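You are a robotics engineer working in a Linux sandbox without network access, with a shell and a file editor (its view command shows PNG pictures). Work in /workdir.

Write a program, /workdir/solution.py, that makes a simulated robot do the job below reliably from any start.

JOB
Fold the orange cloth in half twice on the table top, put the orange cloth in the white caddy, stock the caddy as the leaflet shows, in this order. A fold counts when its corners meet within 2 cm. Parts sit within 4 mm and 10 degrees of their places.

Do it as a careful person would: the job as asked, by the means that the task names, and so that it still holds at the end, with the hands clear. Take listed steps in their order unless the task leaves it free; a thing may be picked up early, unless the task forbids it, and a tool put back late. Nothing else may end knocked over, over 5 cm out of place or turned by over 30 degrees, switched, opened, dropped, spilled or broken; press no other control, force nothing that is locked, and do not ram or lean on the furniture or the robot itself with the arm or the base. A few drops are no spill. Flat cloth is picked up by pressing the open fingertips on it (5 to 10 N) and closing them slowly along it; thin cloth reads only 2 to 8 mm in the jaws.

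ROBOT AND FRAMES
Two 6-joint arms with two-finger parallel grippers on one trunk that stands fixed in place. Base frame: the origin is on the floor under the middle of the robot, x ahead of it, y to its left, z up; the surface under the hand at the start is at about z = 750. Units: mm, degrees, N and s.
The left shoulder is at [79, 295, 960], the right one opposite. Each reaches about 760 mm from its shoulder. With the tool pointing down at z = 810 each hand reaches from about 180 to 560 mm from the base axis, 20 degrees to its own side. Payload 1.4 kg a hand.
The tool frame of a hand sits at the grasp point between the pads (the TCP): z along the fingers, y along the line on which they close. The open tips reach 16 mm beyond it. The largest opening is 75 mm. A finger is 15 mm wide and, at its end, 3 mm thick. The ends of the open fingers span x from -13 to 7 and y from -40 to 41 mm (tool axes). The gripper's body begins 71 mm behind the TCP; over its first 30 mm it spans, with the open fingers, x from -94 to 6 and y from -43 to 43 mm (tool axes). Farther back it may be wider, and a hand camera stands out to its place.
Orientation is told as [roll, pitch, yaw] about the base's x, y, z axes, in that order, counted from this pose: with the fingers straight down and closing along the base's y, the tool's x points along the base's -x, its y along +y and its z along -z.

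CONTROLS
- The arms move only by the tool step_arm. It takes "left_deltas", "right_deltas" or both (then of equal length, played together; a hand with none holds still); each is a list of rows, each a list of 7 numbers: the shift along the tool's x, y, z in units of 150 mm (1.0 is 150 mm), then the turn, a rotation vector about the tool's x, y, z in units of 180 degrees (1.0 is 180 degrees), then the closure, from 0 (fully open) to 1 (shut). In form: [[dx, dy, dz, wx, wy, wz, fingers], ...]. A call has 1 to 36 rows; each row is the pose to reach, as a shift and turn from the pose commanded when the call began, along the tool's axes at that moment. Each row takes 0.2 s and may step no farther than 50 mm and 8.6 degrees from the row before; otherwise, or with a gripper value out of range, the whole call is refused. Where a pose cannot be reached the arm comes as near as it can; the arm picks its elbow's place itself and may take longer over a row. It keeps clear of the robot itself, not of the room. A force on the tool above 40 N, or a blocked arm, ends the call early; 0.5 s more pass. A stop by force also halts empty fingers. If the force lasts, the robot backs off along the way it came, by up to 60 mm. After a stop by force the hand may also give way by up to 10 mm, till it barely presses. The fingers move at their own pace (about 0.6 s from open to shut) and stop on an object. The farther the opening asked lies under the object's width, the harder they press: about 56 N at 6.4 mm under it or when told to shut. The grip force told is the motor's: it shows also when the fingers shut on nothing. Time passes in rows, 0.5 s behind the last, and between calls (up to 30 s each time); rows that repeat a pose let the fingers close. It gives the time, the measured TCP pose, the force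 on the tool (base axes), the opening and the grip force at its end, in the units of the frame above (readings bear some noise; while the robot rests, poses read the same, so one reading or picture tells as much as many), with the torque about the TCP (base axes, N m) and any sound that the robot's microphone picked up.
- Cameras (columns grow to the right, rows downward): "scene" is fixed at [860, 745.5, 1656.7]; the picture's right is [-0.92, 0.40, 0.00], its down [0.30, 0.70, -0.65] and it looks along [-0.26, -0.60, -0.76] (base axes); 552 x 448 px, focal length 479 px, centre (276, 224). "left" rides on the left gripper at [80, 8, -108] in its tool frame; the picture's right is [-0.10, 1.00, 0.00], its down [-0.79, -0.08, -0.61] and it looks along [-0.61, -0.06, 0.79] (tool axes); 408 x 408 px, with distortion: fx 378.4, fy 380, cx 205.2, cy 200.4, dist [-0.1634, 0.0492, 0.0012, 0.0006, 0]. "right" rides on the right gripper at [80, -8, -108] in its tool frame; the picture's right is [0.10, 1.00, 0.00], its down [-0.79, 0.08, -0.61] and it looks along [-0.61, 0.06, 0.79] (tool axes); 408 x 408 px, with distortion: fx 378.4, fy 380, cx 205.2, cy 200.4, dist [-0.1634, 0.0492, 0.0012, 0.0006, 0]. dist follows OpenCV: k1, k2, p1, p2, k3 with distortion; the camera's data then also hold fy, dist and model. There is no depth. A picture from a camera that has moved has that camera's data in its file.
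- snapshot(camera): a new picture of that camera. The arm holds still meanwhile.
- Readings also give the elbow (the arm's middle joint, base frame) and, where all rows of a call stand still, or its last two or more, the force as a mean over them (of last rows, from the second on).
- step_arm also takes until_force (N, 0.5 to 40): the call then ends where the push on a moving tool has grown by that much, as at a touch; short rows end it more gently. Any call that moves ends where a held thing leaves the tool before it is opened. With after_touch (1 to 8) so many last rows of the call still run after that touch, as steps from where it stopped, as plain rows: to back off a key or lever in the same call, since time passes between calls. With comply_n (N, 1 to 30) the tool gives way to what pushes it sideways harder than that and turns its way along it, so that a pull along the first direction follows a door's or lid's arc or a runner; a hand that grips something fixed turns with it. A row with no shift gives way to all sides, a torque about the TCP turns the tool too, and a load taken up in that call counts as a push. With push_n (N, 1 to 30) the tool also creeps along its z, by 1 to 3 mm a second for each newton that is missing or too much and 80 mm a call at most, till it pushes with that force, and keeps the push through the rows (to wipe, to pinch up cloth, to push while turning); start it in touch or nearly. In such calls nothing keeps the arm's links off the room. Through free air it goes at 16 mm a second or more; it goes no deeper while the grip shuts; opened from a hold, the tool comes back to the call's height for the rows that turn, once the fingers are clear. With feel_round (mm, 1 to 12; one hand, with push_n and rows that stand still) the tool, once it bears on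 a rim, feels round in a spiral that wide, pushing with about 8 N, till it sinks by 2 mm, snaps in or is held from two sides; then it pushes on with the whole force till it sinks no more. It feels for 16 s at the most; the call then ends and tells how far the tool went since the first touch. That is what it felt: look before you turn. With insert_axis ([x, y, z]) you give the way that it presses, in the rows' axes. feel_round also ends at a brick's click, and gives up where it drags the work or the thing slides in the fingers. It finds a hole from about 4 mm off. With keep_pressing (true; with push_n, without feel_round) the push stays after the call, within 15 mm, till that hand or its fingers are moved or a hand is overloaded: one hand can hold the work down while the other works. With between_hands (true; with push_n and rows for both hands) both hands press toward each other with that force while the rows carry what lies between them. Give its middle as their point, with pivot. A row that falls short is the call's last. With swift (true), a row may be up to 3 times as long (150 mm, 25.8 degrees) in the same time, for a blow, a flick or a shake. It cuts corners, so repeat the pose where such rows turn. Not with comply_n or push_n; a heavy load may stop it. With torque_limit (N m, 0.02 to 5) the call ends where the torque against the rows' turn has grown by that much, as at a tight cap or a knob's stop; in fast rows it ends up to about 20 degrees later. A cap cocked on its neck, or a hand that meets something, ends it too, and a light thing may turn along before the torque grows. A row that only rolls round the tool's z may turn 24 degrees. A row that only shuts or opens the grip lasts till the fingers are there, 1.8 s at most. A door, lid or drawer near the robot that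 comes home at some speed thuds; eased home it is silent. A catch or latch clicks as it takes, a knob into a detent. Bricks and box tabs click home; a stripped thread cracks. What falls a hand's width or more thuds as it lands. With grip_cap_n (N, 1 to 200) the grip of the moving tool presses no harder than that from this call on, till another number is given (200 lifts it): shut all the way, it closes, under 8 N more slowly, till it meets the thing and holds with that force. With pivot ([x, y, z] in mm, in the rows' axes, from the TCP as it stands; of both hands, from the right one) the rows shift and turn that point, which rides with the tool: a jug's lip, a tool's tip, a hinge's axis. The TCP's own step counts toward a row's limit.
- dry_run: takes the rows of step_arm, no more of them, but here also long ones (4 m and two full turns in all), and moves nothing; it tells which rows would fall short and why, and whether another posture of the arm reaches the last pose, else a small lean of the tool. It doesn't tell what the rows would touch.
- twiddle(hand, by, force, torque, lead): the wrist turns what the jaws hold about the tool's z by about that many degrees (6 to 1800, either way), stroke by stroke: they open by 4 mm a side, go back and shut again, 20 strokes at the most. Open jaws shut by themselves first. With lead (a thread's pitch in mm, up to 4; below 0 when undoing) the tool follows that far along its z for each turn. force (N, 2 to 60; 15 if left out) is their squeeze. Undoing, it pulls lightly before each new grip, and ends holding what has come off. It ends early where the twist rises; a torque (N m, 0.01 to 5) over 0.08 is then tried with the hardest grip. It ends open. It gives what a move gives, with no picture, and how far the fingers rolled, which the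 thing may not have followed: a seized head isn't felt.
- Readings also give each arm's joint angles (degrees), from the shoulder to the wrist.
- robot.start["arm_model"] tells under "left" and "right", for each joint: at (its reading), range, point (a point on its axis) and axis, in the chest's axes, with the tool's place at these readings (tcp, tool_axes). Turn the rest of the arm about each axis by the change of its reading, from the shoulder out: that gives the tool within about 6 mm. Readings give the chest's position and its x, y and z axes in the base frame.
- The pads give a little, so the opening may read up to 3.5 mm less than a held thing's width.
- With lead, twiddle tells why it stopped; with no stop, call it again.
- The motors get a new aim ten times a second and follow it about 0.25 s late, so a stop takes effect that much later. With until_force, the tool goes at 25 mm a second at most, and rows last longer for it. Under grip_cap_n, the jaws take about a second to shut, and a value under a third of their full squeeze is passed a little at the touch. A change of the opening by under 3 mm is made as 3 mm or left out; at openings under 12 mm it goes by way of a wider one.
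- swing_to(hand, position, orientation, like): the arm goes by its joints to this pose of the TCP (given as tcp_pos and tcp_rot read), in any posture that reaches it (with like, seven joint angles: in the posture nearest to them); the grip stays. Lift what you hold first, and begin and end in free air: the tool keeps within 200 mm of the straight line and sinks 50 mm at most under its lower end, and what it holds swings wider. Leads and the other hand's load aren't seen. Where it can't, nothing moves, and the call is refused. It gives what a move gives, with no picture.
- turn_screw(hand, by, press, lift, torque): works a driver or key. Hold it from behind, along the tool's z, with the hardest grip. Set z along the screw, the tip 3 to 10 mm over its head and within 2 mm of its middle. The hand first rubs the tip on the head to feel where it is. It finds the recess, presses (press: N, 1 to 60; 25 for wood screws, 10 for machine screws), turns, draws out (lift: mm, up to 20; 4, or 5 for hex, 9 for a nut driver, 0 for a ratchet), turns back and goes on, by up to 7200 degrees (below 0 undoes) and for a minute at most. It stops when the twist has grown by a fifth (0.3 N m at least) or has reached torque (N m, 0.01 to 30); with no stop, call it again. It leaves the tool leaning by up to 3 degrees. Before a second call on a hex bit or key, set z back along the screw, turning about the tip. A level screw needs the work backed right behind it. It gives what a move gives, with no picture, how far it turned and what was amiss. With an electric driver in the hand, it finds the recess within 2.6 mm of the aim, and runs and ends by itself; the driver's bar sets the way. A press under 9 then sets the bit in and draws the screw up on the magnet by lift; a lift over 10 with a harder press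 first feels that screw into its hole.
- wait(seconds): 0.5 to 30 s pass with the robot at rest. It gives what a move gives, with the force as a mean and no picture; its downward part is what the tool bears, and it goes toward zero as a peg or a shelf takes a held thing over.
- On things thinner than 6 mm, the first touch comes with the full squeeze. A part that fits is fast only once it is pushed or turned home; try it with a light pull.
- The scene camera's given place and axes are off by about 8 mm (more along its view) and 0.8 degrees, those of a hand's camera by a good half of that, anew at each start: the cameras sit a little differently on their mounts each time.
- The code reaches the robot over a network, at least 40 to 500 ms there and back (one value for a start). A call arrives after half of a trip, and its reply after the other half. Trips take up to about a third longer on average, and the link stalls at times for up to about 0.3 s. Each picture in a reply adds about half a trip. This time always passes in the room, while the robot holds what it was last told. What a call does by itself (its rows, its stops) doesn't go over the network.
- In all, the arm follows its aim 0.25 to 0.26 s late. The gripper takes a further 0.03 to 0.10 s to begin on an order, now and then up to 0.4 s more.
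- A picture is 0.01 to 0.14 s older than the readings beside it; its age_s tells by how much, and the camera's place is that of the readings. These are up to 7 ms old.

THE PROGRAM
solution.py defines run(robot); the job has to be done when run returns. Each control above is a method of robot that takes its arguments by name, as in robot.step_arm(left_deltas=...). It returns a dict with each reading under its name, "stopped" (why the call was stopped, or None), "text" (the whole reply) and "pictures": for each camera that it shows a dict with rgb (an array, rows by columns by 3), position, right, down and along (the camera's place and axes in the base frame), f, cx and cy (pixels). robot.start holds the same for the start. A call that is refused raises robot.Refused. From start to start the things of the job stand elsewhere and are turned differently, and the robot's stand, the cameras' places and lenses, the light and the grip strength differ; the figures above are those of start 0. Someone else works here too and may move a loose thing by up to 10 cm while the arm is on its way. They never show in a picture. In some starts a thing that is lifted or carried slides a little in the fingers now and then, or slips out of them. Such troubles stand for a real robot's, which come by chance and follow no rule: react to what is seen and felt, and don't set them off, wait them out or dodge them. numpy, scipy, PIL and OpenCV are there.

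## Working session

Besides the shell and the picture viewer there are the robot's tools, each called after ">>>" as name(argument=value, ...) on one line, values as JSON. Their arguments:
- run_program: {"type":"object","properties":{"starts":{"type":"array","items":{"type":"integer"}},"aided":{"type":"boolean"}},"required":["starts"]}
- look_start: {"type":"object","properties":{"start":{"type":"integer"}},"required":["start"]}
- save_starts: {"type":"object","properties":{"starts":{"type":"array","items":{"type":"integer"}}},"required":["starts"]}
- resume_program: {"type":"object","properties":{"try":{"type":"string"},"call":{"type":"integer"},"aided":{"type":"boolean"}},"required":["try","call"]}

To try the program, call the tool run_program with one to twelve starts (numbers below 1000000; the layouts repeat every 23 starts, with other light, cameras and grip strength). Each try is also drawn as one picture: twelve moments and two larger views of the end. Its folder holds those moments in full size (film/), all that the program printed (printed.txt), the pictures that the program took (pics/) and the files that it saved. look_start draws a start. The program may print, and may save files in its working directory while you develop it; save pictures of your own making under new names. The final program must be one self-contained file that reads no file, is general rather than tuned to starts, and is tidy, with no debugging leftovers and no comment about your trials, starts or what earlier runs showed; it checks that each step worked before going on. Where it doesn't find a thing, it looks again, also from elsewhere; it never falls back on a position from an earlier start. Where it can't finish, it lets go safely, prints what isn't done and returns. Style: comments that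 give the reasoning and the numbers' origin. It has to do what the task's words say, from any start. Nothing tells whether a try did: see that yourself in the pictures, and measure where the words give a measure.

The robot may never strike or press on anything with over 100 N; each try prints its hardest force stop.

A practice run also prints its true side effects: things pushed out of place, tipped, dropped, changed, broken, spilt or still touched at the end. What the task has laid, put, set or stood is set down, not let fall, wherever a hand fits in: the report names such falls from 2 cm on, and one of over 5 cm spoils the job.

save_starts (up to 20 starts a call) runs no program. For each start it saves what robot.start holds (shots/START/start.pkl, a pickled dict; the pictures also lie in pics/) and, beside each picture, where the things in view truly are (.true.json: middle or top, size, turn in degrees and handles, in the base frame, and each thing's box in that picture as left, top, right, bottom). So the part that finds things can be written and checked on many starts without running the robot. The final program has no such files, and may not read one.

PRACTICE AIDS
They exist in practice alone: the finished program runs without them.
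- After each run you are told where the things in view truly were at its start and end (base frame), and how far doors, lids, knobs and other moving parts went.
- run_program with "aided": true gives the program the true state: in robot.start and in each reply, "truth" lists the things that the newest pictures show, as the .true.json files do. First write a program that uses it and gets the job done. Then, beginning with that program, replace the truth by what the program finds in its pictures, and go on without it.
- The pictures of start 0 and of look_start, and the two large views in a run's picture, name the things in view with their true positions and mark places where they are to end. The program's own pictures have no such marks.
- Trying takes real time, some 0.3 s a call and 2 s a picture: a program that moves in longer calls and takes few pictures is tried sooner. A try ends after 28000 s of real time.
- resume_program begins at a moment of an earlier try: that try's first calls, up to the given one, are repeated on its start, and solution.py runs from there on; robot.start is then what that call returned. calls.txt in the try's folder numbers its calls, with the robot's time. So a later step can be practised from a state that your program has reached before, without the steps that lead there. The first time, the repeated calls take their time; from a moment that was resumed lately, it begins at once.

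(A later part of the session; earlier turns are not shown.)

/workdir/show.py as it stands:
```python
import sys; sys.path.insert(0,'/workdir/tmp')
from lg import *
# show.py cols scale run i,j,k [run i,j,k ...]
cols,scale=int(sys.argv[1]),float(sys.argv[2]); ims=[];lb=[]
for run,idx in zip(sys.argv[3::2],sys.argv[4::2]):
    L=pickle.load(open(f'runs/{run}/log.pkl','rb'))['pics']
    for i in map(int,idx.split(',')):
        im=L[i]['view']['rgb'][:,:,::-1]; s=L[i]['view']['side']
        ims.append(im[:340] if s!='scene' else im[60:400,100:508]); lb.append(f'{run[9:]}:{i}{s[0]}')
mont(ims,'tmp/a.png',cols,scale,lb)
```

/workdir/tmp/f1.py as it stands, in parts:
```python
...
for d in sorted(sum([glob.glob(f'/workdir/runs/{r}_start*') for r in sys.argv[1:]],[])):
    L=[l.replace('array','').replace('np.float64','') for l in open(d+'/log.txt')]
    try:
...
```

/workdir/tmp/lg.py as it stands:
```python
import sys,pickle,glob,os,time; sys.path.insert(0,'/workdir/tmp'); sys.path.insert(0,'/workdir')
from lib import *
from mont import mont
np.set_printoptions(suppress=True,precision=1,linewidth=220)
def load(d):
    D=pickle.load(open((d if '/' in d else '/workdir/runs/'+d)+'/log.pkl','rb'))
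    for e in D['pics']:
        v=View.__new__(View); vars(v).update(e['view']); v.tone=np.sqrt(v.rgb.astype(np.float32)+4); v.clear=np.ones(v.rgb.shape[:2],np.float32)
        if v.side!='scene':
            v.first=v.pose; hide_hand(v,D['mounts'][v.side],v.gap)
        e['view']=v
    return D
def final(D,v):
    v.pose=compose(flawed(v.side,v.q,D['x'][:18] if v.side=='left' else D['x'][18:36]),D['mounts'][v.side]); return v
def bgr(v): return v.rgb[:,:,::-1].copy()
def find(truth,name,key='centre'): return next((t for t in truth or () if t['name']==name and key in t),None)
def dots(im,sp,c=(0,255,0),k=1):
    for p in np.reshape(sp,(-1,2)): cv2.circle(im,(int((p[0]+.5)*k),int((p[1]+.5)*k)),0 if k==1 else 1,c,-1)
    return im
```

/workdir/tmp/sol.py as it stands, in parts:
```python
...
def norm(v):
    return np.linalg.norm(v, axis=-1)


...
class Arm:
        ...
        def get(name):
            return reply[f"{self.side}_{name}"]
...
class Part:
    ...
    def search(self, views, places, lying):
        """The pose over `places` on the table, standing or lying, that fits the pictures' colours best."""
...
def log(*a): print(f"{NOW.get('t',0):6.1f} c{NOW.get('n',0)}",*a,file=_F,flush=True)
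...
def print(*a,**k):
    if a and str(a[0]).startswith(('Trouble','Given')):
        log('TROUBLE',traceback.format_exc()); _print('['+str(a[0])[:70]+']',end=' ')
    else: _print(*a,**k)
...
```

```bash
cd /workdir; f(){ grep -v "^  File\|^    \|vantage\|see_edge" | sed 's/array//g; s/np.float64//g' | cut -c1-${1:-200}; }; sed -n '/## scoop True/,/STATE free/p' runs/039_start2445/log.txt | f 230 | head -42; python - <<'EOF'
import pickle
D=pickle.load(open('/workdir/runs/039_start2445/log.pkl','rb'))
for i in range(14,22):
    e=D['pics'][i]; print(i,e['t'],e['tag'],[(t['centre'],t['tilt']) for t in e['truth'] if t['name']=='small water bottle'])
EOF
```

```text
  89.5 c46 ## scoop True [('l', -1, ([ 40., -10.,   1.]), 2.4, ([194.4,  -5.9,   5.4]), ([-23.4, -13.3])), ('r', 1, ([ 40., -40.,   1.]), 2.4, ([367. ,  -0.2,   7.8]), ([ 24.7, -13.3]))]
  89.5 c47 PIC 16 left scoop
  89.5 c47 STATE scooped 16 T 144,-16,10 390,-7,20 383,229,3 148,223,3
  89.5 c47   contrive {'l': (([196., -12.,  45.]), ([18.,  1.,  3.]), 0.0), 'r': (([366., -12.,  45.]), ([-10.,  -1.,   3.]), 0.0)}
  92.2 c48   go l 9 [195.8 -14.2  42.8] e [-1.6  1.4 -2.1] [0.2 0.4 0.4] F [ 1.7 -0.3 -1.6] gap 2.4  
  92.2 c48   go r 9 [366.1 -10.1  43.6] e [ 1.2 -1.4 -1.5] [-0.2 -0.4 -0.2] F [ 1.   2.7 -0.4] gap 2.4  
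  92.2 c48   contrive {'l': (([196., -27., 120.]), ([7., 0., 1.]), 0.0)}
  92.2 c48   contrive {'l': (([196., -33., 158.]), ([11.,  1.,  2.]), 0.0), 'r': (([366., -31., 158.]), ([-6., -1.,  1.]), 0.0)}
  92.2 c48   contrive {'l': (([196., -39., 197.]), ([15.,  1.,  3.]), 0.0), 'r': (([366., -38., 197.]), ([-8., -1.,  2.]), 0.0)}
  92.2 c48   contrive {'l': (([196., -45., 235.]), ([16.,  1.,  3.]), 0.0), 'r': (([366., -45., 235.]), ([-10.,  -3.,   3.]), 0.0)}
  92.2 c48   contrive {'l': (([196., -45., 193.]), ([18.,  1.,  3.]), 0.0), 'r': (([366., -45., 193.]), ([-10.,  -1.,   3.]), 0.0)}
  92.2 c48   contrive {'l': (([196., -45., 152.]), ([18.,  1.,  3.]), 0.0), 'r': (([366., -45., 152.]), ([-10.,  -1.,   3.]), 0.0)}
  92.2 c48   contrive {'l': (([196., -45., 110.]), ([18.,  1.,  3.]), 0.0), 'r': (([366., -45., 110.]), ([-10.,  -1.,   3.]), 0.0)}
  96.5 c49   go l 17 [199.  -48.  108.4] e [-4.3 -0.2 -1.5] [-0.1  1.   0. ] F [0.4 0.8 0.1] gap 2.4  
  96.5 c49   go r 17 [369.1 -40.1 107.8] e [ 1.2 -5.3 -2.1] [-1.  -0.1 -0.6] F [1.1 0.  0.9] gap 2.4  
  96.5 c49   contrive {'l': (([197.,  -9., 104.]), ([9., 0., 2.]), 0.0), 'r': (([368.,  -5., 104.]), ([-5., -1.,  1.]), 0.0)}
  96.5 c49   contrive {'l': (([196.,  30., 100.]), ([18.,  1.,  3.]), 0.0), 'r': (([366.,  30., 100.]), ([-10.,  -1.,   3.]), 0.0)}
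  96.5 c49   contrive {'l': (([196.,  65., 100.]), ([18.,  1.,  3.]), 0.0), 'r': (([366.,  65., 100.]), ([-10.,  -1.,   3.]), 0.0)}
  96.5 c49   contrive {'l': (([196., 100., 100.]), ([18.,  1.,  3.]), 0.0), 'r': (([366., 100., 100.]), ([-10.,  -1.,   3.]), 0.0)}
  96.5 c49   contrive {'l': (([196., 139., 105.]), ([18.,  1.,  3.]), 0.0), 'r': (([366., 139., 105.]), ([-10.,  -1.,   3.]), 0.0)}
  96.5 c49   contrive {'l': (([196., 178., 110.]), ([18.,  1.,  3.]), 0.0), 'r': (([366., 178., 110.]), ([-10.,  -1.,   3.]), 0.0)}
  96.5 c49   contrive {'l': (([196., 149., 102.]), ([18.,  1.,  3.]), 0.0), 'r': (([366., 149., 102.]), ([-10.,  -1.,   3.]), 0.0)}
  96.5 c49   contrive {'l': (([196., 120.,  95.]), ([18.,  1.,  3.]), 0.0), 'r': (([366., 120.,  95.]), ([-10.,  -1.,   3.]), 0.0)}
 101.2 c50   go l 19 [199.2 118.5  91.9] e [-3.3 -1.4 -3. ] [-0.1  0.9  0.1] F [3.  0.1 0.1] gap 2.4  
 101.2 c50   go r 19 [364.3 122.   96.7] e [ 2.6 -0.3  1.6] [-0.1 -0.2  0.2] F [-1.7 -2.2 -0.1] gap 2.4  
 101.2 c50   contrive {'l': (([197.,  87.,  80.]), ([9., 0., 2.]), 0.0), 'r': (([366.,  89.,  82.]), ([-6., -1.,  1.]), 0.0)}
 101.2 c50   contrive {'l': (([194.,  55.,  68.]), ([21.,  0.,  3.]), 0.0), 'r': (([367.,  55.,  68.]), ([-20.,   3.,  -3.]), 0.0)}
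 103.7 c51   go l 9 [193.7  58.1  68.1] e [ 2.4 -1.3  0. ] [-0.6 -0.3 -0.1] F [ 2.8 -0.1 -1.2] gap 2.4  
 103.7 c51   go r 9 [364.   58.5  70.4] e [ 4.1 -0.1  2.4] [-0.1 -0.9 -0.4] F [-2.4 -2.7  0.5] gap 2.4  
 103.7 c52 PIC 17 left g
 103.7 c52 ## rim_below 257 T 144,53,74 386,64,85 395,17,9 153,14,3 0.0s
 103.7 c53 PIC 18 right g
 103.7 c53 ## rim_below 137 T 144,54,74 387,63,85 395,17,9 153,14,3 0.0s
 103.7 c53 corner (-1,) [155.  15.]
 103.7 c53 corner (1,) None
 103.7 c53 ## seek {-1: ([155.,  15.]), 1: ([396. ,  10.7])} 0.2s
 103.7 c53   contrive {'l': (([188.,  49.,  48.]), ([5., 1., 2.]), 0.0), 'r': (([371.,  50.,  49.]), ([-17.,   5.,  -3.]), 0.0)}
 103.7 c53   contrive {'l': (([182.,  40.,  28.]), ([9., 4., 4.]), 0.0), 'r': (([375.,  42.,  28.]), ([-36.,   8.,  -8.]), 0.0)}
 103.7 c53   contrive {'l': (([182.,  37.,  12.]), ([10.,  4.,  5.]), 0.0), 'r': (([375.,  39.,  12.]), ([-37.,  10., -10.]), 0.1)}
 106.6 c54   go l 10 [190.6  37.7  13.1] e [-5.2 -5.8  1.1] [-0.9  1.2 -0.6] F [-0.5 -1.   2. ] gap 2.4  
 106.6 c54   go r 10 [365.1  39.9  19.4] e [7.5 5.9 7.2] [ 2.  -1.3 -0.8] F [-2.4 -1.8  0.6] gap 2.4  
 106.6 c54   contrive {'l': (([182.,  37.,  12.]), ([11.,  4.,  5.]), 0.0), 'r': (([375.,  39.,  12.]), ([-37.,  10., -11.]), 0.1)}
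14 82.4 scoop [([318.0, 21.0, 800.0], 0)]
15 82.4 g [([318.0, 21.0, 800.0], 0)]
16 89.5 scoop [([318.0, 21.0, 800.0], 0)]
17 103.7 g [([318.0, 21.0, 800.0], 0)]
18 103.7 g [([318.0, 21.0, 800.0], 0)]
19 108.0 let_go [([318.0, 21.0, 800.0], 0)]
20 112.2 let_go [([198.0, 227.0, 18.0], 90)]
21 123.4 measure [([198.0, 227.0, 18.0], 90)]
```

View /workdir/tmp/a.png

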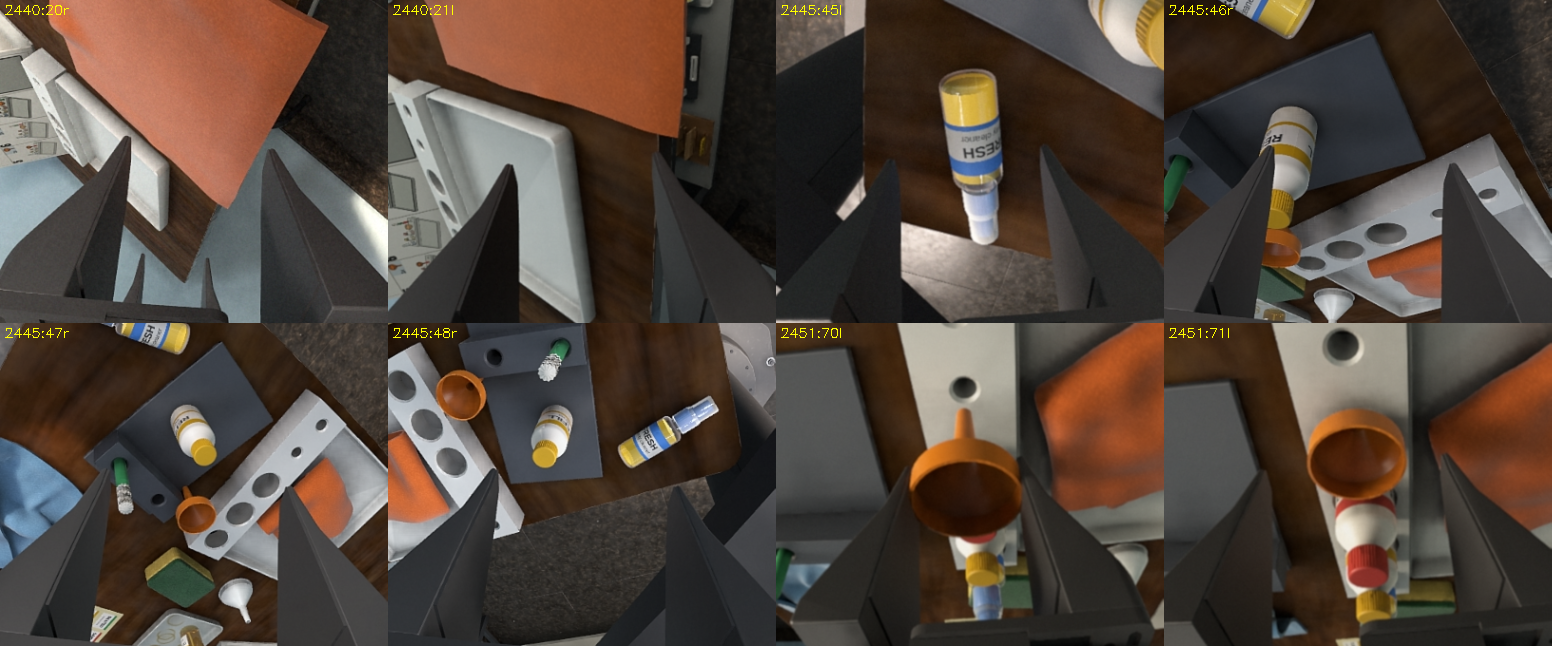

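```bash
cd /workdir; grep "PIC" runs/039_start2451/log.txt | sed -n '76,84p'; python show.py 4 0.95 039_start2451 77,78,79,80,81,82,83,84; python - <<'EOF'
import pickle,numpy as np
D=pickle.load(open('/workdir/runs/039_start2451/log.pkl','rb'))
for i in (80,82):
    e=D['pics'][i]; F=e['frame']
    for t in e['truth']:
        c=t.get('centre') or t.get('top')
        print(i,t['name'],((np.array(c)-F[0])@F[1]).round(),t.get('size'),t.get('yaw'))
EOF
```

```text
 491.9 c277 PIC 75 left stock
 504.6 c286 PIC 76 left stock
 508.1 c288 PIC 77 left put_back
 511.2 c290 PIC 78 left locate
 514.0 c292 PIC 79 left locate
 541.2 c305 PIC 80 left locate
 543.5 c307 PIC 81 left put_back
 547.0 c309 PIC 82 left locate
 566.2 c321 PIC 83 left locate
80 orange cloth [ 53. 152.  18.] None None
80 white caddy [ 44. 145.   4.] [240.0, 186.0] -99.0
80 sealed blue spray [-30. 285.  62.] [31.0, 31.0, 116.0] 76.0
80 small refill bottle [ 18. 278.  48.] [36.0, 36.0, 89.0] 167.0
80 small water bottle [ 69. 269.  48.] [36.0, 36.0, 89.0] 141.0
80 orange funnel [124. 259.  35.] [46.0, 46.0, 62.0] 155.0
80 neck brush [168. 252.  60.] [13.0, 13.0, 113.0] 76.0
80 white caddy [ 48. 173.  18.] [250.0, 252.0, 36.0] -99.0
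80 small funnel [246. 327.  34.] [60.0, 60.0, 68.0] 0.0
80 sprayer [259. 447.  56.] [22.0, 22.0, 95.0] 40.0
80 caddy leaflet [-59. 456. 133.] [420.0, 193.0, 265.0] -88.0
80 sponge [371. 332.  16.] None None
80 spray bottle [259. 447.  48.] [39.0, 39.0, 88.0] 40.0
82 orange cloth [ 53. 152.  18.] None None
82 white caddy [ 44. 145.   4.] [240.0, 186.0] -99.0
82 sealed blue spray [-30. 284.  62.] [31.0, 31.0, 116.0] 76.0
82 small refill bottle [ 18. 277.  48.] [36.0, 36.0, 89.0] 167.0
82 small water bottle [ 69. 269.  48.] [36.0, 36.0, 89.0] 141.0
82 orange funnel [124. 259.  35.] [46.0, 46.0, 62.0] 155.0
82 neck brush [168. 252.  60.] [13.0, 13.0, 113.0] 76.0
82 white caddy [ 48. 173.  18.] [250.0, 252.0, 36.0] -99.0
82 small funnel [246. 327.  34.] [60.0, 60.0, 68.0] 0.0
```

View /workdir/tmp/a.png

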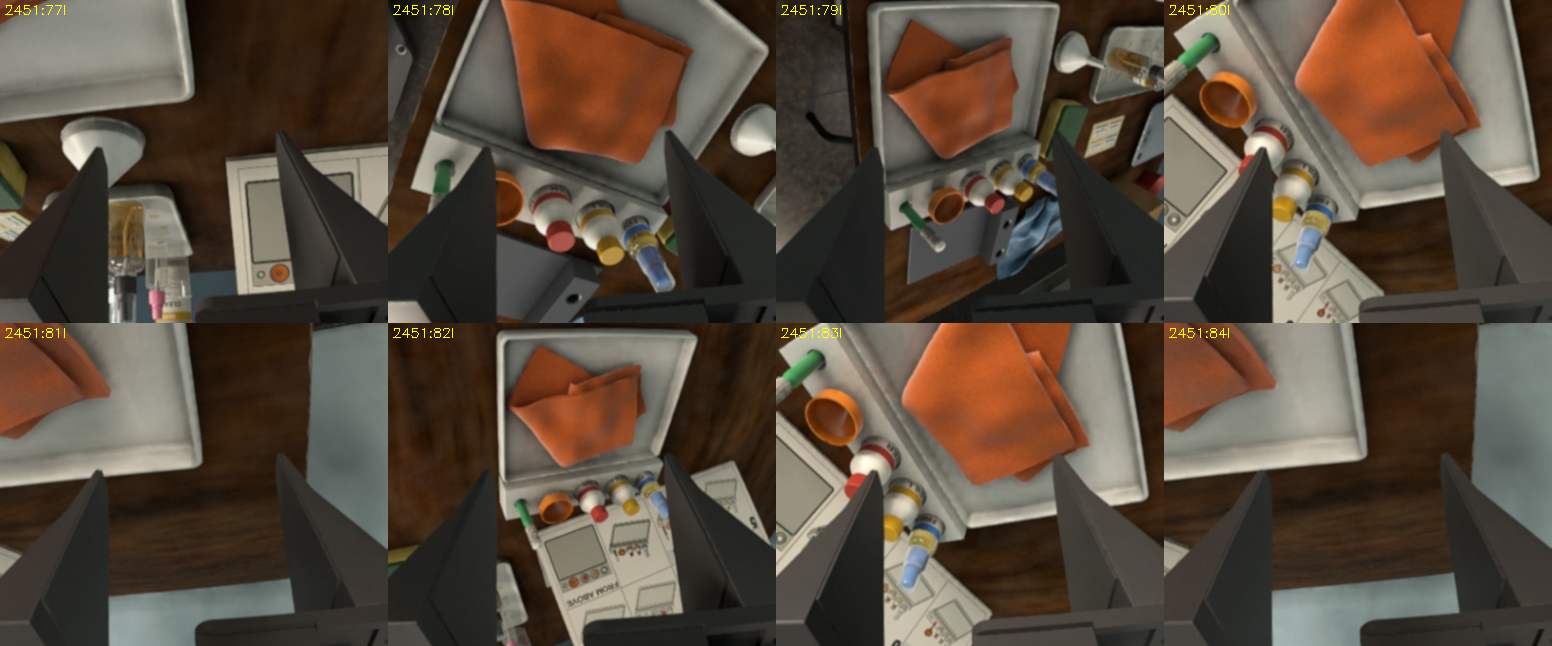

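View /workdir/runs/039_start2451/film.png

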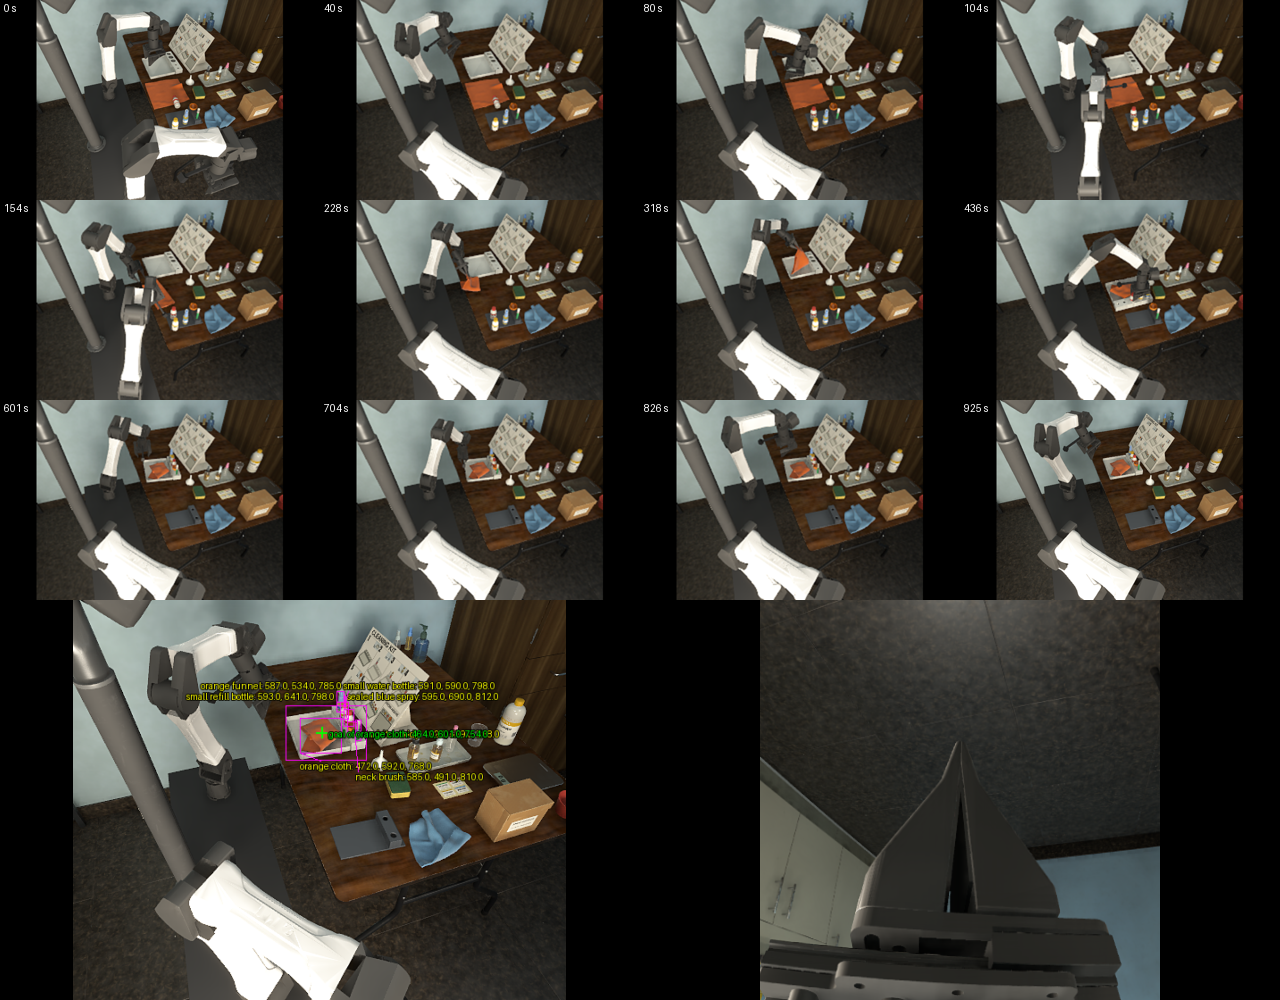

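```bash
cd /workdir; python tmp/f2.py 038 2>&1 | grep -v "F1 lying\|dragged" | cut -c1-150; grep "STATE laid\|STATE free\|rim_below" runs/039_start2445/log.txt | sed 's/array//g' | cut -c1-200 | sed -n 5,7p;  python show.py 4 0.95 039_start2445 27,28,29,30 039_start2451 32,33,34,35
```

```text
038_start2416
   F2 side 1 jaws  40., -10.,  -1. gap 4.5 tip 366.1,   0.2,   9.3 lay 70. , 18.1,  1.  pre y [ -4.  -7. -24. -22.]
      pre      outer-inner [ 2.  2. -5.] 
      scooped  outer-inner [ 2.  3. -6.] 
      laid     outer-inner [10. 12. -2.] rel bottom [ 1. -2.  4.  0. 14. 12.] z [ 2.  8. 29. 27.] y0 -10.0
      free     outer-inner [12. 15.  3.] rel bottom [ 0. -2.  2. -4. 14. 11.] z [ 0.  6. 11. 14.] y0 -17.0
      in       outer-inner [8. 9. 4.] rel bottom [ 0.  0.  3. -6. 11.  3.] z [ 7. 13. 17. 21.] y0 130.0
038_start2417
   F2 side 1 jaws  40., -10.,  -1. gap 4.0 tip 368.4,  -1. ,   7.4 lay 70. , 14.4,  1.  pre y [  2.  -5. -13.   2.]
      pre      outer-inner [ 2. 15. -3.] 
      scooped  outer-inner [  2.   9. -18.] 
      laid     outer-inner [-191.  -28.  -22.] rel bottom [  -1.   -8.    1.   -8. -190.  -36.] z [ 3. 10. 28.  6.] y0 3.0
      free     outer-inner [-194.  -34.  -10.] rel bottom [  -2.   -8.    3.    3. -191.  -31.] z [ 3.  9. 18.  8.] y0 -3.0
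      in       outer-inner [-117.  -74.  -27.] rel bottom [   2.    0.    7.   14. -110.  -60.] z [29. 43. 44. 17.] y0 145.0
038_start2418
   F2 side 1 jaws  40., -10.,  -1. gap 4.6 tip 361.9,   0.3,   9.3 lay 70. , 16.8,  1.  pre y [  6.  -3. -19. -20.]
      pre      outer-inner [ 2. -1. -6.] 
      scooped  outer-inner [ 4.  3. -5.] 
      laid     outer-inner [12. 10. -2.] rel bottom [ -2.  -7.  -5. -11.   7.  -1.] z [ 3.  9. 28. 26.] y0 0.0
      free     outer-inner [12. 12.  4.] rel bottom [ -2.  -8.  -7. -17.   5.  -5.] z [ 3.  8. 13. 17.] y0 -5.0
      in       outer-inner [10. 13. 13.] rel bottom [ -1. -12.  -3. -22.   7.  -9.] z [12. 14. 15. 28.] y0 154.0
038_start2424
   F2 side 1 jaws  40., -10.,  -1. gap 4.6 tip 364.3,   1.4,   9.6 lay 70. , 17.3,  1.  pre y [ -6.  -7. -24. -22.]
      pre      outer-inner [ 3.  2. -6.] 
      scooped  outer-inner [ 6.  3. -8.] 
      laid     outer-inner [14. 12. -2.] rel bottom [ 3. -1. -1. -1. 13. 11.] z [ 2.  8. 30. 28.] y0 -11.0
      free     outer-inner [13. 16.  2.] rel bottom [ 3. -1.  2. -7. 15.  9.] z [ 0.  7. 12. 14.] y0 -15.0
      in       outer-inner [12. 15.  3.] rel bottom [ 5.  4.  6.  3. 18. 18.] z [ 7. 11. 17. 20.] y0 123.0
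038_start2427
   F2 side -1 jaws 45., 10.,  1. gap 4.4 tip 167.5,   0.2,  10.8 lay  40. , -16.4,  -1.  pre y [ -5.  -8. -19. -12.]
      pre      outer-inner [ 2.  7. -5.] 
      scooped  outer-inner [  2.   8. -10.] 
      laid     outer-inner [  9.  14. -14.] rel bottom [ -1.  -3. -11.   0.  -2.  14.] z [ 6. 12. 39. 25.] y0 -7.0
      free     outer-inner [ 6. 20. -1.] rel bottom [  0.  -3.  -9. -12.  -3.   8.] z [ 5. 11. 23. 22.] y0 -9.0
      in       outer-inner [-4. 10.  5.] rel bottom [  1.  -9.  -1. -17.  -5.  -7.] z [25. 31. 37. 42.] y0 149.0
038_start2432
   F2 side -1 jaws 40., 10.,  1. gap 6.2 tip 175.3,   1.9,   8.7 lay  30. , -15.3,  -1.  pre y [ -4.  -4. -17. -15.]
      pre      outer-inner [ -2.   2. -10.] 
      scooped  outer-inner [-1.  3. -8.] 
      laid     outer-inner [  5.   9. -11.] rel bottom [ 1.  1.  3. 16.  8. 25.] z [ 5. 11. 39. 28.] y0 -5.0
      free     outer-inner [ 2. 19.  1.] rel bottom [ 1.  1.  3.  3.  5. 22.] z [ 7. 14. 31. 32.] y0 -5.0
      in       outer-inner [-3.  5.  7.] rel bottom [ 1.  1.  4.  6.  1. 11.] z [26. 33. 37. 44.] y0 142.0
038_start2433
   F2 side -1 jaws 45., 20.,  1. gap 4.3 tip 174.1,  -0.4,   8.6 lay  30. , -25.8,  -1.  pre y [ -9.  -5. -16. -10.]
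      pre      outer-inner [ 5.  6. -6.] 
      scooped  outer-inner [ 5.  6. -9.] 
      laid     outer-inner [ 11.  10. -14.] rel bottom [ 4.  3.  1. 29. 12. 39.] z [ 6. 12. 44. 30.] y0 -15.0
      free     outer-inner [10. 18. -5.] rel bottom [ 4.  3.  6. 14. 16. 32.] z [ 5. 12. 27. 22.] y0 -20.0
      in       outer-inner [-3.  3. 10.] rel bottom [10. -4. 19. 10. 16. 13.] z [18. 23. 21. 31.] y0 135.0
038_start2436
   F2 side 1 jaws  30., -40.,  -1. gap 7.4 tip 364.1,   2. ,  12.1 lay 50., 45.,  1. pre y [ -2.  -8. -20.  -6.]
      pre      outer-inner [ 5. 14. -3.] 
      scooped  outer-inner [ 1.  3. -1.] 
      laid     outer-inner [ 0.  7. -5.] rel bottom [ 3. -7.  1. 10.  1. 17.] z [ 3.  9. 39. 34.] y0 -4.0
      free     outer-inner [ 3. 23. -4.] rel bottom [  3.  -6.  -1. -19.   2.   4.] z [ 3.  8. 23. 19.] y0 -8.0
      in       outer-inner [-8. 13.  1.] rel bottom [  4.  -4.   4. -18.  -4.  -5.] z [ 7. 12. 22. 23.] y0 142.0
 179.5 c85 ## rim_below 259 T 140,2,9 152,45,98 133,55,78 151,-6,3 0.0s
 183.7 c88 STATE laid [(([164.5,  14.7,  18.9]), ([ 25.9, -21.1]), ([60. ,  8.4,  1. ]))] 29 T 140,-1,9 148,-11,37 129,8,28 151,-9,3
 186.9 c90 STATE free 30 T 140,-1,8 145,-22,12 126,17,14 151,-10,3
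```

View /workdir/tmp/a.png

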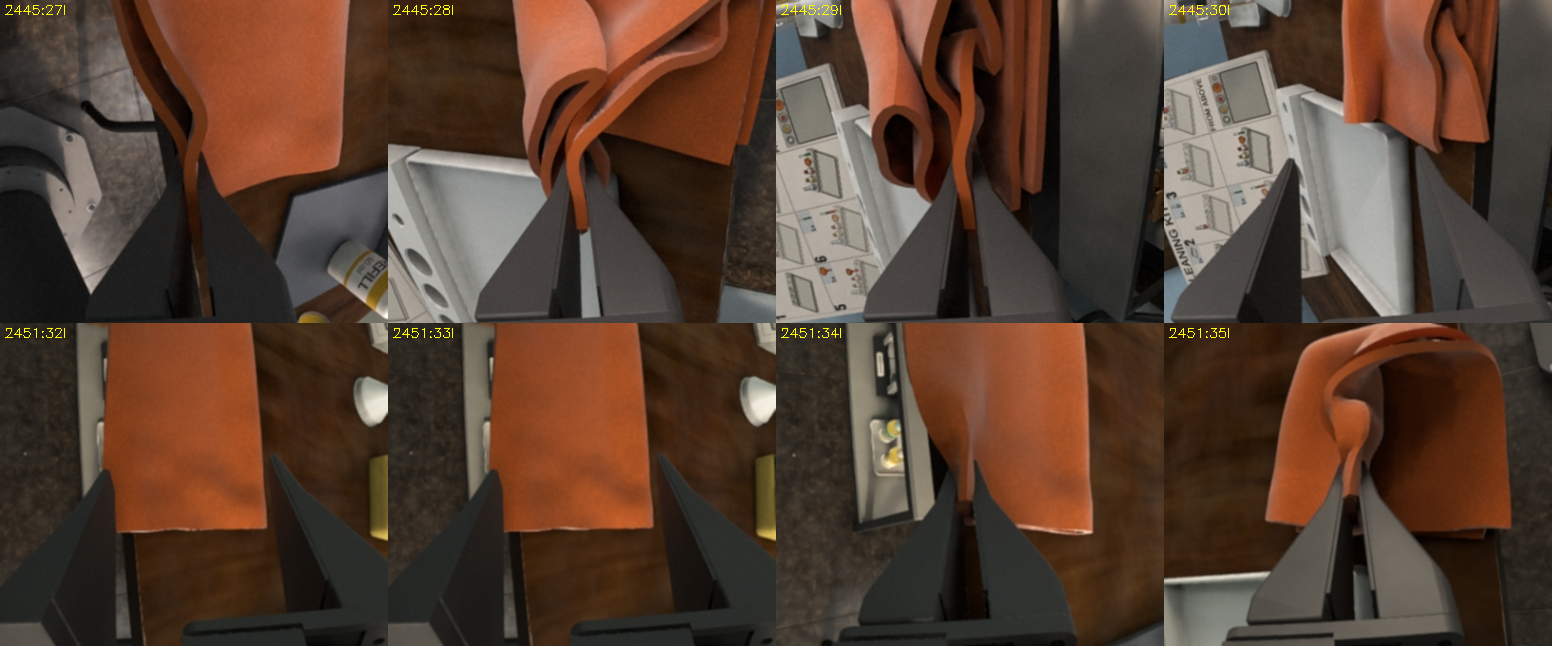

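```bash
cd /workdir; sed -n '/@@ clear/,/## scoop True/p' runs/039_start2445/log.txt | grep "corner\|## measure\|## scoop\|PIC\|## drag" | sed 's/array//g' | cut -c1-170; for d in runs/039_*; do grep "## measure" $d/log.txt | sed 's/array//g' | python3 -c "
import sys,re,numpy as np
o=[]
for l in sys.stdin:
    m=np.array(re.search(r'\[(.*?)\]',l)[1].split(),float).reshape(2,2); T=np.array([[float(x) for x in c.split(',')] for c in l.split(' T ')[-1].split()[:4]])[:,:2]
    o.append(' '.join('%d,%d'%tuple(p-T[np.linalg.norm(T-p,axis=1).argmin()]) for p in m))
print(' | '.join(o[:6]))"; done
```

```text
  49.6 c25 PIC 9 left measure
  49.6 c25 corner (-1,) [152.8  39.9]
  49.6 c25 corner (1,) [401.7  28.8]
  49.6 c25 ## measure [152.8  39.9 401.7  28.8] T 153,38,4 402,29,3 396,275,3 181,279,3 0.1s
  56.9 c28 PIC 10 left g
  56.9 c29 PIC 11 right g
  66.1 c34 ## drag [191.5  70.2 365.8  62.4] [179.4  16.  353.8  16. ] 0.3s
  73.4 c37 PIC 12 left measure
  73.4 c37 corner (-1,) [147.  -18.8]
  73.4 c37 corner (1,) [391.7 -12.8]
  73.4 c37 ## measure [147.  -18.8 391.7 -12.8] T 144,-17,-4 390,-14,1 383,231,3 148,223,3 0.1s
  82.4 c40 PIC 13 left scoop
  82.4 c40 corner (-1,) [171.1 -19.9]
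  82.4 c40 corner (1,) None
  82.4 c41 PIC 14 right scoop
  82.4 c41 corner (-1,) None
  82.4 c41 corner (1,) None
  82.4 c42 PIC 15 right g
  89.5 c46 ## scoop True [('l', -1, ([ 40., -10.,   1.]), 2.4, ([194.4,  -5.9,   5.4]), ([-23.4, -13.3])), ('r', 1, ([ 40., -40.,   1.]), 2.4, ([367. ,  -0.2,   7.8]), ([
0,-2 0,0 | 0,0 1,0 | 2,-1 3,0 | 2,4 0,1 | 3,3 0,1 | 3,0 0,0
-1,0 1,-1 | 0,0 0,0 | 0,-1 -1,0 | 0,0 -1,0 | 0,0 0,0 | -1,5 -2,-5
-5,1 -5,0 | -7,-1 -3,-1 | -4,0 0,2 | -4,1 0,2 | -3,1 0,2 | -3,1 0,1
0,1 0,0 | 3,-1 1,1 | 0,-2 0,-2 | -1,-1 -2,-1 | 0,-1 -1,-5 | 5,-8 121,-28
-2,0 -3,0 | -2,0 -2,2 | -1,-1 -2,1 | -3,6 -5,2 | -1,0 0,0 | -2,3 -1,-1
5,1 6,1 | 7,0 5,1 | 0,6 4,2 | -2,6 10,1 | 0,5 7,2 | 9,4 130,-1
0,0 1,0 | 4,0 2,0 | 0,0 0,1 | 0,1 1,1 | 0,2 0,-2 | 0,-2 117,5
-9,-1 -8,-1 | -8,0 -9,0 | -6,-2 -3,-1 | -7,0 2,3 | -5,-2 0,1 | -4,-2 -3,1
```

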